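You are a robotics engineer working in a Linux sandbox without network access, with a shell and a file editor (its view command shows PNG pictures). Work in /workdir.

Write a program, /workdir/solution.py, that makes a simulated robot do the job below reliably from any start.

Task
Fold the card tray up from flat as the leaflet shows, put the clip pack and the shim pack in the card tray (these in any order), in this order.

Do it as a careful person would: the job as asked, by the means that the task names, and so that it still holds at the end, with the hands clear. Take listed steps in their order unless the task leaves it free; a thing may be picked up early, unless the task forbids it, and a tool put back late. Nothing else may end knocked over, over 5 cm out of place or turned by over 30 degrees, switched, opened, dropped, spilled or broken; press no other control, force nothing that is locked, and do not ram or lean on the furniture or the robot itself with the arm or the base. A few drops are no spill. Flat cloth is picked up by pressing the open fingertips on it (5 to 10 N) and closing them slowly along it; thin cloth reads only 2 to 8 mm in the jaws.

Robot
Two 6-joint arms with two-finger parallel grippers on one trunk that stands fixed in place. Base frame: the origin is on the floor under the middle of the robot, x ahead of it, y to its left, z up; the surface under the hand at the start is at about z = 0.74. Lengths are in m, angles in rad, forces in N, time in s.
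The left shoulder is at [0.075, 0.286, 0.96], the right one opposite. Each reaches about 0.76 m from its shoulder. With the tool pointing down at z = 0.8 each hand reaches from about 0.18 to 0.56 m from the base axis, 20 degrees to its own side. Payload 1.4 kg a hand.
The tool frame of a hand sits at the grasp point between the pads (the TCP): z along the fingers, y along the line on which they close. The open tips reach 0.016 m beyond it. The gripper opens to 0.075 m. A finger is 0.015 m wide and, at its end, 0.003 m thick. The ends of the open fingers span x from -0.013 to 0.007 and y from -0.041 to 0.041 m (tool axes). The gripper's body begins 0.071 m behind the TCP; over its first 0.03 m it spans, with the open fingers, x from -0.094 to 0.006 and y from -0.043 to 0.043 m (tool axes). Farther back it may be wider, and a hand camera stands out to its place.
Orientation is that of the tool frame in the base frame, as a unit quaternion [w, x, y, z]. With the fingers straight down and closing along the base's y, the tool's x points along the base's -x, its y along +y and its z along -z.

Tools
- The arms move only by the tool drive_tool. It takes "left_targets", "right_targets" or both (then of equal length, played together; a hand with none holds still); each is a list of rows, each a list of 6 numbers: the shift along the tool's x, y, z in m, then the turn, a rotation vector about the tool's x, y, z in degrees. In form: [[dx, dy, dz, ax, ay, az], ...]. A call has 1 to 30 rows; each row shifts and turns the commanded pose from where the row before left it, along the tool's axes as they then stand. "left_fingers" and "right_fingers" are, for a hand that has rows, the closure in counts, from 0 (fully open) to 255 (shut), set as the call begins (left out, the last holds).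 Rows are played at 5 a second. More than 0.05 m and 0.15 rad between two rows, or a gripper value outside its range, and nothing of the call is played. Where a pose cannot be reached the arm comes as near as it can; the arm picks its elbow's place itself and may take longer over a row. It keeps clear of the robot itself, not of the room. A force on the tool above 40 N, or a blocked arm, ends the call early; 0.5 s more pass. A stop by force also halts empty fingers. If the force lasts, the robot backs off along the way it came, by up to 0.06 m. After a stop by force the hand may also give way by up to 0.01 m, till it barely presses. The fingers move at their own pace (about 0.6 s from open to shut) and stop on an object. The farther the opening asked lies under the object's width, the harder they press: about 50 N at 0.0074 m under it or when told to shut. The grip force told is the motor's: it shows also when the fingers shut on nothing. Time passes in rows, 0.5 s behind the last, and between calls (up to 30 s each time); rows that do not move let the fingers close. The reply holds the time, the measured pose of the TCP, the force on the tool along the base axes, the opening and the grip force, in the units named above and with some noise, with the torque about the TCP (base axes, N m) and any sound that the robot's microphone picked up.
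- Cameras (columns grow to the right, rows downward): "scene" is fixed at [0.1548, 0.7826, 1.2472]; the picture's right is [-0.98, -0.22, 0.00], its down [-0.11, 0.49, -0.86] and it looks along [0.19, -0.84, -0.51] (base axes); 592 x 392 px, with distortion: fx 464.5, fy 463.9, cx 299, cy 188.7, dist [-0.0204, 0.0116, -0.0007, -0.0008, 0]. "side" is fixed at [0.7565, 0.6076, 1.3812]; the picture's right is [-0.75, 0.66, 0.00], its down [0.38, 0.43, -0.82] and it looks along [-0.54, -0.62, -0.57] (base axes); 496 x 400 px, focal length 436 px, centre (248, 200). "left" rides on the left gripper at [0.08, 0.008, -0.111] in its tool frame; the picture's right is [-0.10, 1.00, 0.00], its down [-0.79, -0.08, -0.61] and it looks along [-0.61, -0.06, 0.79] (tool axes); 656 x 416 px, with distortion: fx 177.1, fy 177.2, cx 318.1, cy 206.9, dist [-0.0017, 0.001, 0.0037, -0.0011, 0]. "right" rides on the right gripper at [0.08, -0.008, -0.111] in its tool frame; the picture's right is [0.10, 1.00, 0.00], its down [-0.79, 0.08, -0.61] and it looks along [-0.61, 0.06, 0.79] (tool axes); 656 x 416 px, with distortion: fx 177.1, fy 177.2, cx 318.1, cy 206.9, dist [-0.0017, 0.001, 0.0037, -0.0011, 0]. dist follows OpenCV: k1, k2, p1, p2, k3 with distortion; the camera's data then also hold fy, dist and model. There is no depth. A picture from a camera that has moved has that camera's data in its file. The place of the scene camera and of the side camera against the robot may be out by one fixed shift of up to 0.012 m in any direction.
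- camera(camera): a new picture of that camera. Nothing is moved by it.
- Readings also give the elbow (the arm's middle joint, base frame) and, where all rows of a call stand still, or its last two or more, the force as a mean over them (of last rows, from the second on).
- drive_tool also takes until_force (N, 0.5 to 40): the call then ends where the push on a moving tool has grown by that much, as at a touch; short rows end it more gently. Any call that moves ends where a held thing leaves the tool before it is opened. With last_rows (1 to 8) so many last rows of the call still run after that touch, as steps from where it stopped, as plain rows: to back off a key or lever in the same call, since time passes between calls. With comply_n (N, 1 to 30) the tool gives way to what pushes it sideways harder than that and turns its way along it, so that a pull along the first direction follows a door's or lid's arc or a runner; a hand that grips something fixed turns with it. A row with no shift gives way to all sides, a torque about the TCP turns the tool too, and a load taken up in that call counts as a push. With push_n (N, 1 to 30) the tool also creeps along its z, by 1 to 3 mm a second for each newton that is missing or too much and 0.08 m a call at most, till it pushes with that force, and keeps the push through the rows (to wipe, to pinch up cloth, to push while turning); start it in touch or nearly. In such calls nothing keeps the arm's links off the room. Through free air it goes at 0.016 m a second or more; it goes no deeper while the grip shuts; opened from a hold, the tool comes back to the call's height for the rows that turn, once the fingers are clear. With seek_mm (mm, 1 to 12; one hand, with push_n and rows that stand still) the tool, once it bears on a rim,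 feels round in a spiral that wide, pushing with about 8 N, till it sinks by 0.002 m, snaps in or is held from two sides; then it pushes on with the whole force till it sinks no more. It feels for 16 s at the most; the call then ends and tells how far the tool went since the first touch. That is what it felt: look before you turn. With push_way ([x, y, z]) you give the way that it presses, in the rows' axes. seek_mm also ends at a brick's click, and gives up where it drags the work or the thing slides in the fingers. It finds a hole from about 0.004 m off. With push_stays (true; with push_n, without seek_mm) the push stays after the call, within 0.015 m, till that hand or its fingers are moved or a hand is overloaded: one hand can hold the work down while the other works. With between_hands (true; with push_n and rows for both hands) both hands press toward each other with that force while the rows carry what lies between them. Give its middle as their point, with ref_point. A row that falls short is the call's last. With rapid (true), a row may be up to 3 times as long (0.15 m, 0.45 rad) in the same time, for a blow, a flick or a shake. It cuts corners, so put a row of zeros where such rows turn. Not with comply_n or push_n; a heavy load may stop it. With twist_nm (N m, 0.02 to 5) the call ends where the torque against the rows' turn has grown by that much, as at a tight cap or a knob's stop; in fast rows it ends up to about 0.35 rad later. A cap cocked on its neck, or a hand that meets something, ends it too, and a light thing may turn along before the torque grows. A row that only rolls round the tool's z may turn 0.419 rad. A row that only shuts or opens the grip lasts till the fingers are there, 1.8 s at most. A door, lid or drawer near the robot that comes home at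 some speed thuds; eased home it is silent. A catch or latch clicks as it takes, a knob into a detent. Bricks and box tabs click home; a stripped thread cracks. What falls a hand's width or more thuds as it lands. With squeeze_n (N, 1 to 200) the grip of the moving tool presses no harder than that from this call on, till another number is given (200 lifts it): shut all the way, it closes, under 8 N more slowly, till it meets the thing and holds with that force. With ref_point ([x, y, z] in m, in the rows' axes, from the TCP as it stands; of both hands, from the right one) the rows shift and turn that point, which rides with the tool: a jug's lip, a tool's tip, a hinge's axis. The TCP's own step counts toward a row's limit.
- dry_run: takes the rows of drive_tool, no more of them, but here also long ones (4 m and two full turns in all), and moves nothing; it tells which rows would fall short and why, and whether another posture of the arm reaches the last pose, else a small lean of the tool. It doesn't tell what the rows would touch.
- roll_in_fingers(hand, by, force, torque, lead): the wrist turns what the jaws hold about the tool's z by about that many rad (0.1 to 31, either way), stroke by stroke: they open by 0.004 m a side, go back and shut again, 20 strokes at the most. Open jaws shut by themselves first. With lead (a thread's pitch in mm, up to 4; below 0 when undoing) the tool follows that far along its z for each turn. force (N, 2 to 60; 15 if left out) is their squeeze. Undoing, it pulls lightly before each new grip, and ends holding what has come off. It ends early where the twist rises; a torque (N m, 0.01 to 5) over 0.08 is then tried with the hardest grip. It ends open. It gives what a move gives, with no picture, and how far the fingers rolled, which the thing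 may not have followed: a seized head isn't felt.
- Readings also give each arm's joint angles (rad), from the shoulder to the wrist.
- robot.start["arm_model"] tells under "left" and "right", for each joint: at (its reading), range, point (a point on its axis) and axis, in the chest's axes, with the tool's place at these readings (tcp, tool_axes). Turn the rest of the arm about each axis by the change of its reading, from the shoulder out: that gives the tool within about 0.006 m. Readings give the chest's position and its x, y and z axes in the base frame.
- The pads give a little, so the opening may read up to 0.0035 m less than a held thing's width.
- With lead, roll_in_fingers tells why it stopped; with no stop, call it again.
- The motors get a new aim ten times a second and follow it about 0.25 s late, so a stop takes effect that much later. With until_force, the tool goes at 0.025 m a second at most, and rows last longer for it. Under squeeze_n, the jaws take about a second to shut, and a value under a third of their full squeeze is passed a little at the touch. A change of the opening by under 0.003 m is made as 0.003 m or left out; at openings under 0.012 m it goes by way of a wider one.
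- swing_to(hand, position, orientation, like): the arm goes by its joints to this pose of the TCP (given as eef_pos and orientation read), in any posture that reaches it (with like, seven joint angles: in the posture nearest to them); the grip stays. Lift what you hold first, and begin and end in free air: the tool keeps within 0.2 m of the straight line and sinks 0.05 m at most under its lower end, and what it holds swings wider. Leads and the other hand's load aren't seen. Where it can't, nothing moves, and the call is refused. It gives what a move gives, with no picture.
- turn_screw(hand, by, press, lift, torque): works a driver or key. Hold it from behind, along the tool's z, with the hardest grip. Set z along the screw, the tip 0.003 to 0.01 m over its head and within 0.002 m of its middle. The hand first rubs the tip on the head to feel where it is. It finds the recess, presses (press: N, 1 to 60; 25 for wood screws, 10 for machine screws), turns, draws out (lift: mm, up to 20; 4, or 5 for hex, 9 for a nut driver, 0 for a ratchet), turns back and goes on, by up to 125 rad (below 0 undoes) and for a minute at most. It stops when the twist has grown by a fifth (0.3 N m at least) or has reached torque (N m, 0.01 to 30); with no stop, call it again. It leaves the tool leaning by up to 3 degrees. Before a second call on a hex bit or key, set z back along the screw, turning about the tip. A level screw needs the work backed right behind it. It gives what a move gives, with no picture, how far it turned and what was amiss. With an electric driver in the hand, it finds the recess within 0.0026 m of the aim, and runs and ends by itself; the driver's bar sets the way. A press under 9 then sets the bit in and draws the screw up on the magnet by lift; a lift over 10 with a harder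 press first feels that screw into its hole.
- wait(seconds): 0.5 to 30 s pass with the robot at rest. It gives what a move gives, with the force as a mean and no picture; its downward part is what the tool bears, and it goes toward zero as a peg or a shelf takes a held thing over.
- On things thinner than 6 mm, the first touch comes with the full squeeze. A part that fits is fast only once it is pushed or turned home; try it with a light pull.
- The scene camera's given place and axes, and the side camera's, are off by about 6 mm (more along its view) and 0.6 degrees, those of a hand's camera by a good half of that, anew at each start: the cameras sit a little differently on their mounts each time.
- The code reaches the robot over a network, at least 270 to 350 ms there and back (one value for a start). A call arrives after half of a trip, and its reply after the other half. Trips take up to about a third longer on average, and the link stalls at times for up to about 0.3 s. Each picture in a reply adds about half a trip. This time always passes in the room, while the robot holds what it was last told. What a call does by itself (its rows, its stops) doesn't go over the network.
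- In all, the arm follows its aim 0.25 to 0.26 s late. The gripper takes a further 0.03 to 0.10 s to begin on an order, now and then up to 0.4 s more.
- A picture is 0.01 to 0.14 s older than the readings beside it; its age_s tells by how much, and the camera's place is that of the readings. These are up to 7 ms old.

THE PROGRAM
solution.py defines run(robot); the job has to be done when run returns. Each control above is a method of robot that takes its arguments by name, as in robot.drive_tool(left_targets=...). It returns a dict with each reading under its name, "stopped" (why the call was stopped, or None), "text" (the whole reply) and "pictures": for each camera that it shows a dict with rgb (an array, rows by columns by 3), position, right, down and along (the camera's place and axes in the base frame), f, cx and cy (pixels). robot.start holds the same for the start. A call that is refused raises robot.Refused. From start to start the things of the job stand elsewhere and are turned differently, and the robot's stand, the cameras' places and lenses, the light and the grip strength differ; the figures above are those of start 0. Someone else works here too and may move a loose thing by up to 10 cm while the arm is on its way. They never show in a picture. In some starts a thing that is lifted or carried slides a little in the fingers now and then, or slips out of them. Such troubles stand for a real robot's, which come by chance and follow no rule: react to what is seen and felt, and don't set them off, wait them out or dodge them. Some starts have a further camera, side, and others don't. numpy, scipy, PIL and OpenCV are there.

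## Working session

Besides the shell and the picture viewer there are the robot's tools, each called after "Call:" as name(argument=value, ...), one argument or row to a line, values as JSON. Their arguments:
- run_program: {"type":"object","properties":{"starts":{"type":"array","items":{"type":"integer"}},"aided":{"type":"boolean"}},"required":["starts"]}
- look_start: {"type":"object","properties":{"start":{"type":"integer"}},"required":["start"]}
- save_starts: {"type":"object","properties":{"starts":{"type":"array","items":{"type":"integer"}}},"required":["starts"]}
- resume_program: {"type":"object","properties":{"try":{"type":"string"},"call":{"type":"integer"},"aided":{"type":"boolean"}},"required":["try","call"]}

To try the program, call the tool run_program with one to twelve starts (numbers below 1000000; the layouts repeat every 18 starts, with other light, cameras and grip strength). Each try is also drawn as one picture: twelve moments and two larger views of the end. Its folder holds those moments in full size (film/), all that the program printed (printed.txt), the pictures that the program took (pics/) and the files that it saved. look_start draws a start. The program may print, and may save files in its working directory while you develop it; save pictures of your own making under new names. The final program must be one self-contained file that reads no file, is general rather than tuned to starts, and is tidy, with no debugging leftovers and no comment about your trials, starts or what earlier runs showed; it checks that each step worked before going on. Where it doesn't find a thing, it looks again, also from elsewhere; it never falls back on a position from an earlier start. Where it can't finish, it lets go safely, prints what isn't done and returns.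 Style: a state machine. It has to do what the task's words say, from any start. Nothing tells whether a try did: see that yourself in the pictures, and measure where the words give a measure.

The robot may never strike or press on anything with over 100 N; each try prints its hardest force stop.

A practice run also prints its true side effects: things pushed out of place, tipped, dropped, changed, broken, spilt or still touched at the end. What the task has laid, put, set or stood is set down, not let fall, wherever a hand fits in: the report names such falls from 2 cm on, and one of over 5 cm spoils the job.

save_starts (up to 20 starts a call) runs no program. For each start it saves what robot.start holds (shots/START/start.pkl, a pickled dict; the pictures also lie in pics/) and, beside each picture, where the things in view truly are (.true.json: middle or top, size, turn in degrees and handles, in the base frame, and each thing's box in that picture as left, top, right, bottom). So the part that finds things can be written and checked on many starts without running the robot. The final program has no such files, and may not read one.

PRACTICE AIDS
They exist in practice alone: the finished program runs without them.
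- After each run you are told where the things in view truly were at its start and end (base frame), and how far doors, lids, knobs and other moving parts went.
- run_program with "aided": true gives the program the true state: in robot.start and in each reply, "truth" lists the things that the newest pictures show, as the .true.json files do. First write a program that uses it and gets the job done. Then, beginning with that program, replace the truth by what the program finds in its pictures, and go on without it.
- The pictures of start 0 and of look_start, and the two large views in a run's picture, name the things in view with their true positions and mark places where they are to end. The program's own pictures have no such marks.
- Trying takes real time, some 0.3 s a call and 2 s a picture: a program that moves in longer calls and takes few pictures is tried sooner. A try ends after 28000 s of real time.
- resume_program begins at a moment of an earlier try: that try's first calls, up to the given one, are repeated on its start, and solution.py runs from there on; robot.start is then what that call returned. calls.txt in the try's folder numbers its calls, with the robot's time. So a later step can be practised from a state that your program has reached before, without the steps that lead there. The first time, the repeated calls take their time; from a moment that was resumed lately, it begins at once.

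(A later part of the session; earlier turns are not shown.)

Call:
run_program(
  starts=[3,5,13,1],
  aided=true,
)

```text
start 3: the program ran to its end; ended at 1508 s after 685 calls; force stops 0; side effects: none; picture: runs/072_start3/film.png
truly, at the start (base frame, m): card tray middle [0.359, 0.169, 0.741], turned -62.0 degrees; clip pack middle [0.448, 0.469, 0.753], turned -74.0 degrees; card tray inside top [0.363, 0.17, 0.743], turned -62.0 degrees; shim pack middle [0.45, -0.2, 0.751], turned 65.0 degrees; card tray left inner wall middle [0.26, 0.353, 0.741], turned to 0.0 degrees (shut 90.0, open 0.0); card tray left wall top middle [0.276, 0.322, 0.741], turned to 0.0 degrees (shut 90.0, open 0.0); card tray left outer wall middle [0.293, 0.292, 0.741], turned to 0.0 degrees (shut 90.0, open 0.0); card tray left back ear middle [0.381, 0.333, 0.741], turned to 0.0 degrees (shut 90.0, open 0.0); card tray left front ear middle [0.21, 0.241, 0.741], turned to 0.0 degrees (shut 90.0, open 0.0)
truly, at the end (base frame, m): card tray middle [0.395, 0.063, 0.741], turned -92.0 degrees; clip pack middle [0.38, 0.027, 0.756], turned -93.0 degrees; card tray inside top [0.399, 0.063, 0.743], turned -92.0 degrees; shim pack middle [0.382, 0.082, 0.77], turned 6.0 degrees; card tray left wall top middle [0.398, 0.168, 0.805], turned to 80.3 degrees (shut 90.0, open 0.0); card tray left front ear middle [0.362, 0.169, 0.771], turned to 89.6 degrees (shut 90.0, open 0.0); card tray left outer wall middle [0.398, 0.172, 0.773], turned to 89.6 degrees (shut 90.0, open 0.0); card tray left inner wall middle [0.398, 0.164, 0.775], turned to 98.9 degrees (shut 90.0, open 0.0); card tray left back ear middle [0.435, 0.167, 0.772], turned to 89.6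 degrees (shut 90.0, open 0.0); card tray front wall middle [0.329, 0.065, 0.773], turned to 90.7 degrees (shut 90.0, open 0.0); card tray right wall top middle [0.392, -0.042, 0.805], turned to 80.3 degrees (shut 90.0, open 0.0); card tray right front ear middle [0.356, -0.041, 0.771], turned to 89.6 degrees (shut 90.0, open 0.0); card tray right outer wall middle [0.392, -0.045, 0.773], turned to 89.6 degrees (shut 90.0, open 0.0); card tray right inner wall middle [0.392, -0.038, 0.775], turned to 99.0 degrees (shut 90.0, open 0.0); card tray right back ear middle [0.429, -0.043, 0.772], turned to 89.6 degrees (shut 90.0, open 0.0); card tray back wall middle [0.462, 0.061, 0.773], turned to 89.6 degrees (shut 90.0, open 0.0)
truly, parts that move: card tray left inner wall turns from 90 (shut) to 0 (open) degrees: 0 at the start, -0.2 to 111 on the way, 98.9 at the end; card tray left wall top turns from 90 (shut) to 0 (open) degrees: 0 at the start, 0 to 99.5 on the way, 80.3 at the end; card tray left outer wall turns from 90 (shut) to 0 (open) degrees: 0 at the start, -0.1 to 94.5 on the way, 89.6 at the end; card tray left back ear turns from 90 (shut) to 0 (open) degrees: 0 at the start, -5.7 to 146.8 on the way, 89.6 at the end; card tray left front ear turns from 90 (shut) to 0 (open) degrees: 0 at the start, -21.9 to 145.3 on the way, 89.6 at the end; card tray back wall turns from 90 (shut) to 0 (open) degrees: 0 at the start, 0 to 137.6 on the way, 89.6 at the end; card tray front wall turns from 90 (shut) to 0 (open) degrees: 0 at the start, 0 to 144.4 on the way, 90.7 at the end; card tray right outer wall turns from 90 (shut) to 0 (open) degrees: 0 at the start, -0.1 to 90.4 on the way, 89.6 at the end
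TROUBLE stow: nothing bears the clip pack
* The tray is folded and both packs are in it.

start 5: the program ran to its end; ended at 1836 s after 877 calls; force stops 1, the hardest at 40 N; side effects: ct shims on the floor; picture: runs/072_start5/film.png
truly, at the start (base frame, m): card tray middle [0.266, 0.202, 0.741], turned -54.0 degrees; clip pack middle [0.105, 0.507, 0.753], turned -159.0 degrees; card tray inside top [0.27, 0.204, 0.743], turned -54.0 degrees; shim pack middle [0.394, -0.097, 0.751], turned -63.0 degrees; card tray right front ear middle [0.267, 0.036, 0.741], turned to 0.0 degrees (shut 90.0, open 0.0); card tray right outer wall middle [0.348, 0.088, 0.741], turned to 0.0 degrees (shut 90.0, open 0.0); card tray right wall top middle [0.369, 0.06, 0.741], turned to 0.0 degrees (shut 90.0, open 0.0); card tray front wall middle [0.187, 0.145, 0.741], turned to 0.0 degrees (shut 90.0, open 0.0); card tray right inner wall middle [0.389, 0.032, 0.741], turned to 0.0 degrees (shut 90.0, open 0.0); card tray right back ear middle [0.424, 0.149, 0.741], turned to 0.0 degrees (shut 90.0, open 0.0); card tray left inner wall middle [0.144, 0.372, 0.741], turned to 0.0 degrees (shut 90.0, open 0.0); card tray back wall middle [0.346, 0.259, 0.741], turned to 0.0 degrees (shut 90.0, open 0.0); card tray left wall top middle [0.164, 0.344, 0.741], turned to 0.0 degrees (shut 90.0, open 0.0); card tray left front ear middle [0.109, 0.255, 0.741], turned to 0.0 degrees (shut 90.0, open 0.0); card tray left outer wall middle [0.185, 0.316, 0.741], turned to 0.0 degrees (shut 90.0, open 0.0); card tray left back ear middle [0.266, 0.368, 0.741], turned to 0.0 degrees (shut 90.0, open 0.0)
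truly, at the end (base frame, m): card tray middle [0.415, 0.031, 0.741], turned -89.0 degrees; clip pack middle [0.105, 0.507, 0.753], turned -159.0 degrees; card tray inside top [0.419, 0.031, 0.743], turned -89.0 degrees; shim pack middle [0.284, -0.063, 0.011], turned 111.0 degrees; card tray left wall top middle [0.414, 0.188, 0.785], turned to 34.6 degrees (shut 90.0, open 0.0); card tray left inner wall middle [0.414, 0.163, 0.806], turned to 71.1 degrees (shut 90.0, open 0.0); card tray left front ear middle [0.371, 0.143, 0.776], turned to 75.2 degrees (shut 90.0, open 0.0); card tray left outer wall middle [0.414, 0.163, 0.762], turned to 39.8 degrees (shut 90.0, open 0.0); card tray right inner wall middle [0.418, -0.179, 0.742], turned to -0.0 degrees (shut 90.0, open 0.0); card tray left back ear middle [0.456, 0.142, 0.775], turned to 77.5 degrees (shut 90.0, open 0.0); card tray right wall top middle [0.417, -0.144, 0.742], turned to 0.0 degrees (shut 90.0, open 0.0); card tray right front ear middle [0.374, -0.082, 0.776], turned to 75.2 degrees (shut 90.0, open 0.0); card tray right outer wall middle [0.417, -0.109, 0.742], turned to 0.0 degrees (shut 90.0, open 0.0); leaflet middle [0.492, 0.515, 0.873], turned -38.0 degrees; card tray right back ear middle [0.459, -0.082, 0.775], turned to 73.5 degrees (shut 90.0, open 0.0); card tray front wall middle [0.344, 0.03, 0.773], turned to 80.5 degrees (shut 90.0, open 0.0)
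truly, parts that move: card tray right front ear turns from 90 (shut) to 0 (open) degrees: 0 at the start, -9.4 to 141.1 on the way, 75.2 at the end; card tray right outer wall turns from 90 (shut) to 0 (open) degrees: 0 at the start, -0.1 to 1.1 on the way, 0 at the end; card tray right wall top turns from 90 (shut) to 0 (open) degrees: 0 at the start, 0 to 0.2 on the way, 0 at the end; card tray front wall turns from 90 (shut) to 0 (open) degrees: 0 at the start, 0 to 139.4 on the way, 80.5 at the end; card tray right inner wall turns from 90 (shut) to 0 (open) degrees: 0 at the start, 0 to 0.2 on the way, -0 at the end; card tray right back ear turns from 90 (shut) to 0 (open) degrees: 0 at the start, -13.1 to 141.2 on the way, 73.5 at the end; card tray left inner wall turns from 90 (shut) to 0 (open) degrees: 0 at the start, -0.2 to 132.1 on the way, 71.1 at the end; card tray back wall turns from 90 (shut) to 0 (open) degrees: 0 at the start, -0.1 to 141.2 on the way, 82.5 at the end
STOP 179 stopped in row 3 (left hand): the force on the tool passed its limit at 40 N (the readings are from after the 
TROUBLE tip wall: stopped in row 3 (left hand): the force on the tool passed its limit at 40 N (the readings are from after the stop); the commanded pose is now the measured one
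STOP 479 stopped in row 4 (left hand): the arm was blocked; the commanded pose is now the measured one
TROUBLE lift flap: stopped in row 4 (left hand): the arm was blocked; the commanded pose is now the measured one
STOP 517 stopped in row 6 (left hand): the arm was blocked; the commanded pose is now the measured one
TROUBLE lift flap: stopped in row 6 (left hand): the arm was blocked; the commanded pose is now the measured one
STOP 796 stopped in row 3 (left hand): the arm was blocked; the commanded pose is now the measured one
TROUBLE roll end: stopped in row 3 (left hand): the arm was blocked; the commanded pose is now the measured one
* Not done: the tray is not folded; the clip pack is not in the tray; the shim pack is not in the tray.

start 13: the program ran to its end; ended at 2212 s after 1048 calls; force stops 0; side effects: none; picture: runs/072_start13/film.png
truly, at the start (base frame, m): card tray middle [0.505, 0.031, 0.741], turned -110.0 degrees; clip pack middle [0.562, 0.328, 0.753], turned -21.0 degrees; card tray inside top [0.508, 0.029, 0.743], turned -110.0 degrees; shim pack middle [0.597, -0.29, 0.751], turned -6.0 degrees; card tray right inner wall middle [0.432, -0.166, 0.741], turned to 0.0 degrees (shut 90.0, open 0.0); card tray right wall top middle [0.444, -0.133, 0.741], turned to 0.0 degrees (shut 90.0, open 0.0); card tray left front ear middle [0.461, 0.191, 0.741], turned to 0.0 degrees (shut 90.0, open 0.0); card tray right outer wall middle [0.456, -0.101, 0.741], turned to 0.0 degrees (shut 90.0, open 0.0)
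truly, at the end (base frame, m): card tray middle [0.405, 0.039, 0.741], turned -89.0 degrees; clip pack middle [0.484, 0.385, 0.753], turned -22.0 degrees; card tray inside top [0.409, 0.039, 0.743], turned -89.0 degrees; shim pack middle [0.597, -0.29, 0.751], turned -6.0 degrees; card tray left wall top middle [0.404, 0.144, 0.805], turned to 81.1 degrees (shut 90.0, open 0.0); card tray left front ear middle [0.368, 0.144, 0.771], turned to 89.6 degrees (shut 90.0, open 0.0); card tray left outer wall middle [0.404, 0.148, 0.773], turned to 89.6 degrees (shut 90.0, open 0.0); card tray left inner wall middle [0.404, 0.14, 0.775], turned to 98.2 degrees (shut 90.0, open 0.0); card tray left back ear middle [0.441, 0.145, 0.772], turned to 89.6 degrees (shut 90.0, open 0.0); card tray right wall top middle [0.406, -0.066, 0.805], turned to 80.9 degrees (shut 90.0, open 0.0); card tray right front ear middle [0.37, -0.066, 0.771], turned to 89.6 degrees (shut 90.0, open 0.0); card tray right outer wall middle [0.406, -0.069, 0.773], turned to 89.6 degrees (shut 90.0, open 0.0); card tray right inner wall middle [0.406, -0.062, 0.775], turned to 98.3 degrees (shut 90.0, open 0.0); card tray front wall middle [0.339, 0.038, 0.773], turned to 90.5 degrees (shut 90.0, open 0.0); card tray right back ear middle [0.443, -0.066, 0.772], turned to 89.6 degrees (shut 90.0, open 0.0); card tray back wall middle [0.472, 0.04, 0.773], turned to 89.6 degrees (shut 90.0, open 0.0)
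truly, parts that move: card tray right inner wall turns from 90 (shut) to 0 (open) degrees: 0 at the start, -0.2 to 109.9 on the way, 98.3 at the end; card tray right wall top turns from 90 (shut) to 0 (open) degrees: 0 at the start, 0 to 99.7 on the way, 80.9 at the end; card tray left front ear turns from 90 (shut) to 0 (open) degrees: 0 at the start, -19 to 145.6 on the way, 89.6 at the end; card tray right outer wall turns from 90 (shut) to 0 (open) degrees: 0 at the start, -0.1 to 90.4 on the way, 89.6 at the end; card tray right front ear turns from 90 (shut) to 0 (open) degrees: 0 at the start, -19 to 146.2 on the way, 89.6 at the end; card tray front wall turns from 90 (shut) to 0 (open) degrees: 0 at the start, 0 to 143.4 on the way, 90.5 at the end; card tray left inner wall turns from 90 (shut) to 0 (open) degrees: 0 at the start, 0 to 106.4 on the way, 98.2 at the end; card tray left wall top turns from 90 (shut) to 0 (open) degrees: 0 at the start, 0 to 99.2 on the way, 81.1 at the end
TROUBLE stow: nothing bears the clip pack
TROUBLE stow: nothing bears the clip pack
TROUBLE stow: nothing bears the clip pack
TROUBLE stow: nothing bears the clip pack
TROUBLE stow: nothing bears the clip pack
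TROUBLE stow: nothing bears the clip pack
TROUBLE stow: nothing bears the clip pack
TROUBLE stow: nothing bears the clip pack
TROUBLE stow: nothing bears the clip pack
* Not done: the clip pack is not in the tray; the shim pack is not in the tray.

start 1: the program ran to its end; ended at 2645 s after 1249 calls; force stops 3, the hardest at 40 N; side effects: none; picture: runs/072_start1/film.png
truly, at the start (base frame, m): card tray middle [0.532, 0.108, 0.741], turned -73.0 degrees; clip pack middle [0.646, 0.534, 0.753], turned -12.0 degrees; card tray inside top [0.536, 0.109, 0.743], turned -73.0 degrees; shim pack middle [0.563, -0.222, 0.751], turned 106.0 degrees; card tray left inner wall middle [0.469, 0.307, 0.741], turned to 0.0 degrees (shut 90.0, open 0.0); card tray left wall top middle [0.48, 0.274, 0.741], turned to 0.0 degrees (shut 90.0, open 0.0); card tray left front ear middle [0.399, 0.207, 0.741], turned to 0.0 degrees (shut 90.0, open 0.0)
truly, at the end (base frame, m): card tray middle [0.423, 0.084, 0.741], turned -93.0 degrees; clip pack middle [0.646, 0.534, 0.753], turned -12.0 degrees; card tray inside top [0.427, 0.084, 0.743], turned -93.0 degrees; shim pack middle [0.563, -0.222, 0.751], turned 106.0 degrees; card tray left wall top middle [0.428, 0.189, 0.805], turned to 89.0 degrees (shut 90.0, open 0.0); card tray left front ear middle [0.392, 0.191, 0.772], turned to 89.6 degrees (shut 90.0, open 0.0); card tray left outer wall middle [0.428, 0.193, 0.773], turned to 89.6 degrees (shut 90.0, open 0.0); card tray left inner wall middle [0.428, 0.186, 0.774], turned to 90.3 degrees (shut 90.0, open 0.0); card tray left back ear middle [0.465, 0.187, 0.772], turned to 89.6 degrees (shut 90.0, open 0.0); card tray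 front wall middle [0.357, 0.088, 0.773], turned to 90.2 degrees (shut 90.0, open 0.0); card tray right inner wall middle [0.413, -0.105, 0.775], turned to 62.9 degrees (shut 90.0, open 0.0); card tray right wall top middle [0.414, -0.09, 0.746], turned to 0.3 degrees (shut 90.0, open 0.0); card tray right front ear middle [0.377, -0.033, 0.772], turned to 61.5 degrees (shut 90.0, open 0.0); card tray right outer wall middle [0.416, -0.055, 0.744], turned to 4.1 degrees (shut 90.0, open 0.0); card tray back wall middle [0.49, 0.081, 0.773], turned to 89.3 degrees (shut 90.0, open 0.0); card tray right back ear middle [0.455, -0.03, 0.772], turned to 74.7 degrees (shut 90.0, open 0.0)
truly, parts that move: card tray left inner wall turns from 90 (shut) to 0 (open) degrees: 0 at the start, -0.2 to 107.9 on the way, 90.3 at the end; card tray left wall top turns from 90 (shut) to 0 (open) degrees: 0 at the start, 0 to 98.3 on the way, 89 at the end; card tray left front ear turns from 90 (shut) to 0 (open) degrees: 0 at the start, -14.8 to 147.1 on the way, 89.6 at the end; card tray left outer wall turns from 90 (shut) to 0 (open) degrees: 0 at the start, -0.1 to 94.4 on the way, 89.6 at the end; card tray front wall turns from 90 (shut) to 0 (open) degrees: 0 at the start, 0 to 142 on the way, 90.2 at the end; card tray left back ear turns from 90 (shut) to 0 (open) degrees: 0 at the start, -12.6 to 145.7 on the way, 89.6 at the end; card tray right front ear turns from 90 (shut) to 0 (open) degrees: 0 at the start, -14.8 to 151.5 on the way, 61.5 at the end; card tray right inner wall turns from 90 (shut) to 0 (open) degrees: 0 at the start, -0.2 to 108.9 on the way, 62.9 at the end
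TROUBLE roll end: the tray has moved
TROUBLE roll end: the tray has moved
STOP 916 stopped in row 6 (right hand): the force on the tool passed its limit at 40 N (the readings are from after the
TROUBLE lift flap: stopped in row 6 (right hand): the force on the tool passed its limit at 40 N (the readings are from after the stop); the commanded pose is now the measured one
STOP 1016 stopped in row 6 (right hand): the force on the tool passed its limit at 40 N (the readings are from after the
TROUBLE lift flap: stopped in row 6 (right hand): the force on the tool passed its limit at 40 N (the readings are from after the stop); the commanded pose is now the measured one
STOP 1043 stopped in row 6 (right hand): the force on the tool passed its limit at 40 N (the readings are from after the
TROUBLE lift flap: stopped in row 6 (right hand): the force on the tool passed its limit at 40 N (the readings are from after the stop); the commanded pose is now the measured one
* Not done: the tray is not folded; the clip pack is not in the tray; the shim pack is not in the tray.
```

```bash
cd /workdir && wc -l p/*.py && cat mk2.sh && cat p/a_geom.py p/b_tray.py
```

```text
  172 p/a_geom.py
   78 p/b_tray.py
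  169 p/c_vis.py
  287 p/d_rig.py
  164 p/e_eyes.py
  100 p/e_packs.py
  328 p/f_ops.py
  185 p/f_porter.py
  267 p/g_job.py
   89 p/z_dev.py
 1839 total
#!/bin/bash
# usage: mk2.sh exp [rundir mark]
cd /workdir; python3 - "$@" <<'P'
import sys,pickle,base64,zlib,glob
s=''.join(open(n).read() for n in sorted(glob.glob('p/[a-z]_*.py')))
st=None
if len(sys.argv)>2:
    r=glob.glob('runs/%s*'%sys.argv[2])[0];st=pickle.load(open(r+'/states.pkl','rb'))[sys.argv[3]];print('resume',r,'call',st['n'])
s+='STATE=pickle.loads(__import__("zlib").decompress(__import__("base64").b64decode(%r)))\n'%base64.b64encode(zlib.compress(pickle.dumps(st)))
s+=open(f'x/{sys.argv[1]}.py').read();open('solution.py','w').write(s);compile(s,'s','exec')
P
"""Fold the card tray up from its blank, then put the clip pack and the shim pack into it.

Poses are 4x4 matrices in metres. The tray's frame lies in the middle of the top face of its
base, with X across the tray (away from the robot), Y along it (to the left) and Z up.
Points of the tray are written in millimetres and angles in degrees.
"""
import collections
import contextlib
import itertools

import cv2
import numpy as np
from scipy.optimize import least_squares, minimize
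from scipy.spatial.transform import Rotation

HANDS = ('left', 'right')
SIGN = {'left': 1, 'right': -1}
OTHER = {'left': 'right', 'right': 'left'}
HAND_AT = {1: 'left', -1: 'right'}
NEAR, FAR = -1, 1
TABLE = 0.74
CARD = 0.003
DOWN = np.diag([-1.0, 1.0, -1.0])
TIP = (0.0, 0.0, 0.016)
OPEN = 75.0


class Trouble(Exception):
    """A step went wrong in a way that calls for letting go and looking again."""


# ---------------------------------------------------------------- geometry

def pose(R=np.eye(3), p=(0, 0, 0)):
    T = np.eye(4)
    T[:3, :3], T[:3, 3] = R, p
    return T


def rot(vector):
    return Rotation.from_rotvec(vector).as_matrix()


def rotvec(R):
    return Rotation.from_matrix(R).as_rotvec()


def Rx(degrees):
    return rot([np.radians(degrees), 0, 0])


def Ry(degrees):
    return rot([0, np.radians(degrees), 0])


def Rz(degrees):
    return rot([0, 0, np.radians(degrees)])


def sind(degrees):
    return np.sin(np.radians(degrees))


def cosd(degrees):
    return np.cos(np.radians(degrees))


def inv(T):
    return pose(T[:3, :3].T, -T[:3, :3].T @ T[:3, 3])


def apply(T, points):
    return np.asarray(points, float) @ T[:3, :3].T + T[:3, 3]


def from_axes(axes, position):
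    u, _, v = np.linalg.svd(np.array(axes, float).T)
    return pose(u @ v, position)


def from_six(six):
    return pose(rot(six[3:6]), six[:3])


def to_six(T):
    return np.r_[T[:3, 3], rotvec(T[:3, :3])]


def flat_pose(x, y, yaw, z=TABLE + CARD):
    return pose(Rz(yaw), (x, y, z))


def yaw_of(T):
    return np.degrees(np.arctan2(T[1, 0], T[0, 0]))


def wrap(degrees, period=180):
    return (degrees + period / 2) % period - period / 2


def raised(T, height):
    return pose(p=(0, 0, height / 1000)) @ T


def interpolate(start, ways, step, turn):
    """Poses along straight lines through ways, at most step (m) and turn (rad) apart."""
    out = []
    for end in ways:
        shift, spin = end[:3, 3] - start[:3, 3], rotvec(start[:3, :3].T @ end[:3, :3])
        n = int(np.ceil(max(np.linalg.norm(shift) / step, np.linalg.norm(spin) / turn, 1e-6)))
        out += [pose(start[:3, :3] @ rot(spin * k / n), start[:3, 3] + shift * k / n) for k in range(1, n + 1)]
        start = end
    return out


def tool(point, yaw=0, rx=0, ry=0, at=TIP):
    """The downward tool with its point `at` on `point` (mm), turned by yaw, then leant about X and Y."""
    R = Ry(ry) @ Rx(rx) @ Rz(yaw) @ DOWN
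    return pose(R, np.array(point) / 1000 - R @ np.array(at))


class Kinematics:
    """The six moving joints of one arm, as robot.start describes them."""
    MOVING = [0, 1, 3, 4, 5, 6]
    ELBOW_STRETCHED = 0.45

    def __init__(self, model, chest):
        self.zero, self.limits, points, axes = (
            np.array(model[key], float)[self.MOVING] for key in ('at', 'range', 'point', 'axis'))
        self.limits[2, 0] = self.ELBOW_STRETCHED
        self.points = points + chest
        self.axes = axes / np.linalg.norm(axes, axis=1)[:, None]
        self.skews = [np.cross(np.eye(3), axis) for axis in self.axes]
        self.tool = from_axes(model['tool_axes'], np.array(model['tcp']) + chest)

    def chain(self, q):
        """The tool's pose, and each joint's axis and a point on it."""
        T, link = np.eye(4), np.eye(4)
        axes, points = np.zeros((6, 3)), np.zeros((6, 3))
        for i, (turn, K) in enumerate(zip(q - self.zero, self.skews)):
            axes[i] = T[:3, :3] @ self.axes[i]
            points[i] = T[:3, :3] @ self.points[i] + T[:3, 3]
            link[:3, :3] = np.eye(3) + np.sin(turn) * K + (1 - np.cos(turn)) * K @ K
            link[:3, 3] = self.points[i] - link[:3, :3] @ self.points[i]
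            T = T @ link
        return T @ self.tool, axes, points

    def forward(self, q):
        return self.chain(q)[0]

    def jacobian(self, q):
        T, axes, points = self.chain(q)
        return T, np.vstack([np.cross(axes, T[:3, 3] - points).T, axes.T])

    def inverse(self, goal, q, margin=-0.1, turn_weight=0.2):
        """Joint angles near q for the goal, and the shift and turn that remain."""
        weight = np.array([1, 1, 1] + [turn_weight] * 3)
        for _ in range(60):
            T, J = self.jacobian(q)
            error = np.r_[goal[:3, 3] - T[:3, 3], rotvec(goal[:3, :3] @ T[:3, :3].T)]
            J = J * weight[:, None]
            free = np.ones(6)
            for _ in range(2):
                dq = np.linalg.solve((J * free).T @ (J * free) + 1e-5 * np.eye(6), free * (J.T @ (error * weight)))
                free *= ~((q <= self.limits[:, 0] + margin) & (dq < 0) | (q >= self.limits[:, 1] - margin) & (dq > 0))
            if np.abs(dq).max() < 5e-5:
                break
            q = np.clip(q + dq * min(1, 0.4 / np.abs(dq).max()),
                        self.limits[:, 0] + margin, self.limits[:, 1] - margin)
        return q, np.linalg.norm(error[:3]), np.linalg.norm(error[3:])


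# ---------------------------------------------------------------- the tray's blank

WALL_CREASE, WALL_HEIGHT = 66.5, 61.5
EAR_CREASE = 105.0
OUTER_CREASE, TOP_CREASE, INNER_CREASE, FLAP_END = 108.2, 171.3, 178.0, 237.3
FLAP = ('outer', 'top', 'inner')
FOLDS = ([('wall', side) for side in (NEAR, FAR)]
         + [('ear', side, end) for side in (NEAR, FAR) for end in (1, -1)]
         + [(part, end) for end in (1, -1) for part in FLAP])
FLAT = dict.fromkeys(FOLDS, 0.0)
LOCKED = (90, 81, 98)
FLAP_SHAPES = ((0, 0, 0), (0, 0, 10), (22, 0, 9), (40, 10, 10), (55, 35, 25), (52, 34, 68), (75, 60, 85), LOCKED)


def hinge(R, x, y):
    """The turn R about the point (x, y) of the blank's middle plane."""
    point = np.array([x / 1000, y / 1000, -CARD / 2])
    return pose(R, point - R @ point)


def panels(angles):
    """Corners (m) of every panel at these fold angles. A panel's crease joins its last and first corner."""
    def corners(T, outline):
        return apply(T, np.c_[np.array(outline) / 1000, np.full(len(outline), -CARD / 2)])

    def strip(T, end, near, far, near_half, far_half):
        return corners(T, [(-near_half, end * near), (-far_half, end * far), (far_half, end * far),
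                           (near_half, end * near)])

    out = {'base': strip(np.eye(4), 1, -OUTER_CREASE, OUTER_CREASE, WALL_CREASE, WALL_CREASE)}
    for side in (NEAR, FAR):
        T = hinge(Ry(-side * angles['wall', side]), side * WALL_CREASE, 0)
        rim = WALL_CREASE + WALL_HEIGHT
        out['wall', side] = corners(T, [(side * x, y * EAR_CREASE) for x, y in
                                        ((WALL_CREASE, -1), (rim, -1), (rim, 1), (WALL_CREASE, 1))])
        for end in (1, -1):
            ear = [(126.3, EAR_CREASE), (123, 141.5), (110.6, 165.5), (71, 165.5), (70, EAR_CREASE)]
            out['ear', side, end] = corners(T @ hinge(Rx(end * angles['ear', side, end]), 0, end * EAR_CREASE),
                                            [(side * x, end * y) for x, y in ear])
    for end in (1, -1):
        T = np.eye(4)
        for part, near, far, halves in (('outer', OUTER_CREASE, TOP_CREASE, (67.7, 67.7)),
                                        ('top', TOP_CREASE, INNER_CREASE, (64.2, 64.2)),
                                        ('inner', INNER_CREASE, FLAP_END, (64.2, 61))):
            T = T @ hinge(Rx(end * angles[part, end]), 0, end * near)
            out[part, end] = strip(T, end, near, far, *halves)
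    return out


def slabs(angles):
    """The panels with the card's thickness."""
    out = []
    for corners in panels(angles).values():
        normal = np.cross(corners[1] - corners[0], corners[-1] - corners[0])
        normal *= CARD / 3 / np.linalg.norm(normal)
        out.append(np.vstack([corners + normal, corners - normal]))
    return out


def draw_blank():
    """The flat blank at 1 px/mm, rows along Y: 1 on bare card, 0 on the table, the slots and the printed frame."""
    half, fine = np.array([150, 260]), 8
    picture = np.zeros((2 * half[::-1] + 1) * fine, np.float32)

    def pixels(points):
        return [np.round((np.array(points) + half) * fine + (fine - 1) / 2).astype(np.int32)]

    for corners in panels(FLAT).values():
        cv2.fillPoly(picture, pixels(corners[:, :2] * 1000), 1)
    frame = []
    for sx, sy in ((1, 1), (-1, 1), (-1, -1), (1, -1)):
        for y0, y1, x0, x1, value in ((98.7, 103.3, 21.3, 49, 0), (237, 240.5, 25, 45, 1)):
            cv2.fillPoly(picture, pixels(np.array([(x0, y0), (x0, y1), (x1, y1), (x1, y0)]) * (sx, sy)), value)
        frame += [(sx * (46.4 + 6 * cosd(a)), sy * (79.2 + 6 * sind(a))) for a in np.linspace(0, 90, 6)[::sx * sy]]
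    cv2.polylines(picture, pixels(frame), True, 0, int(1.6 * fine))
    return cv2.resize(picture, None, fx=1 / fine, fy=1 / fine, interpolation=cv2.INTER_AREA)
```

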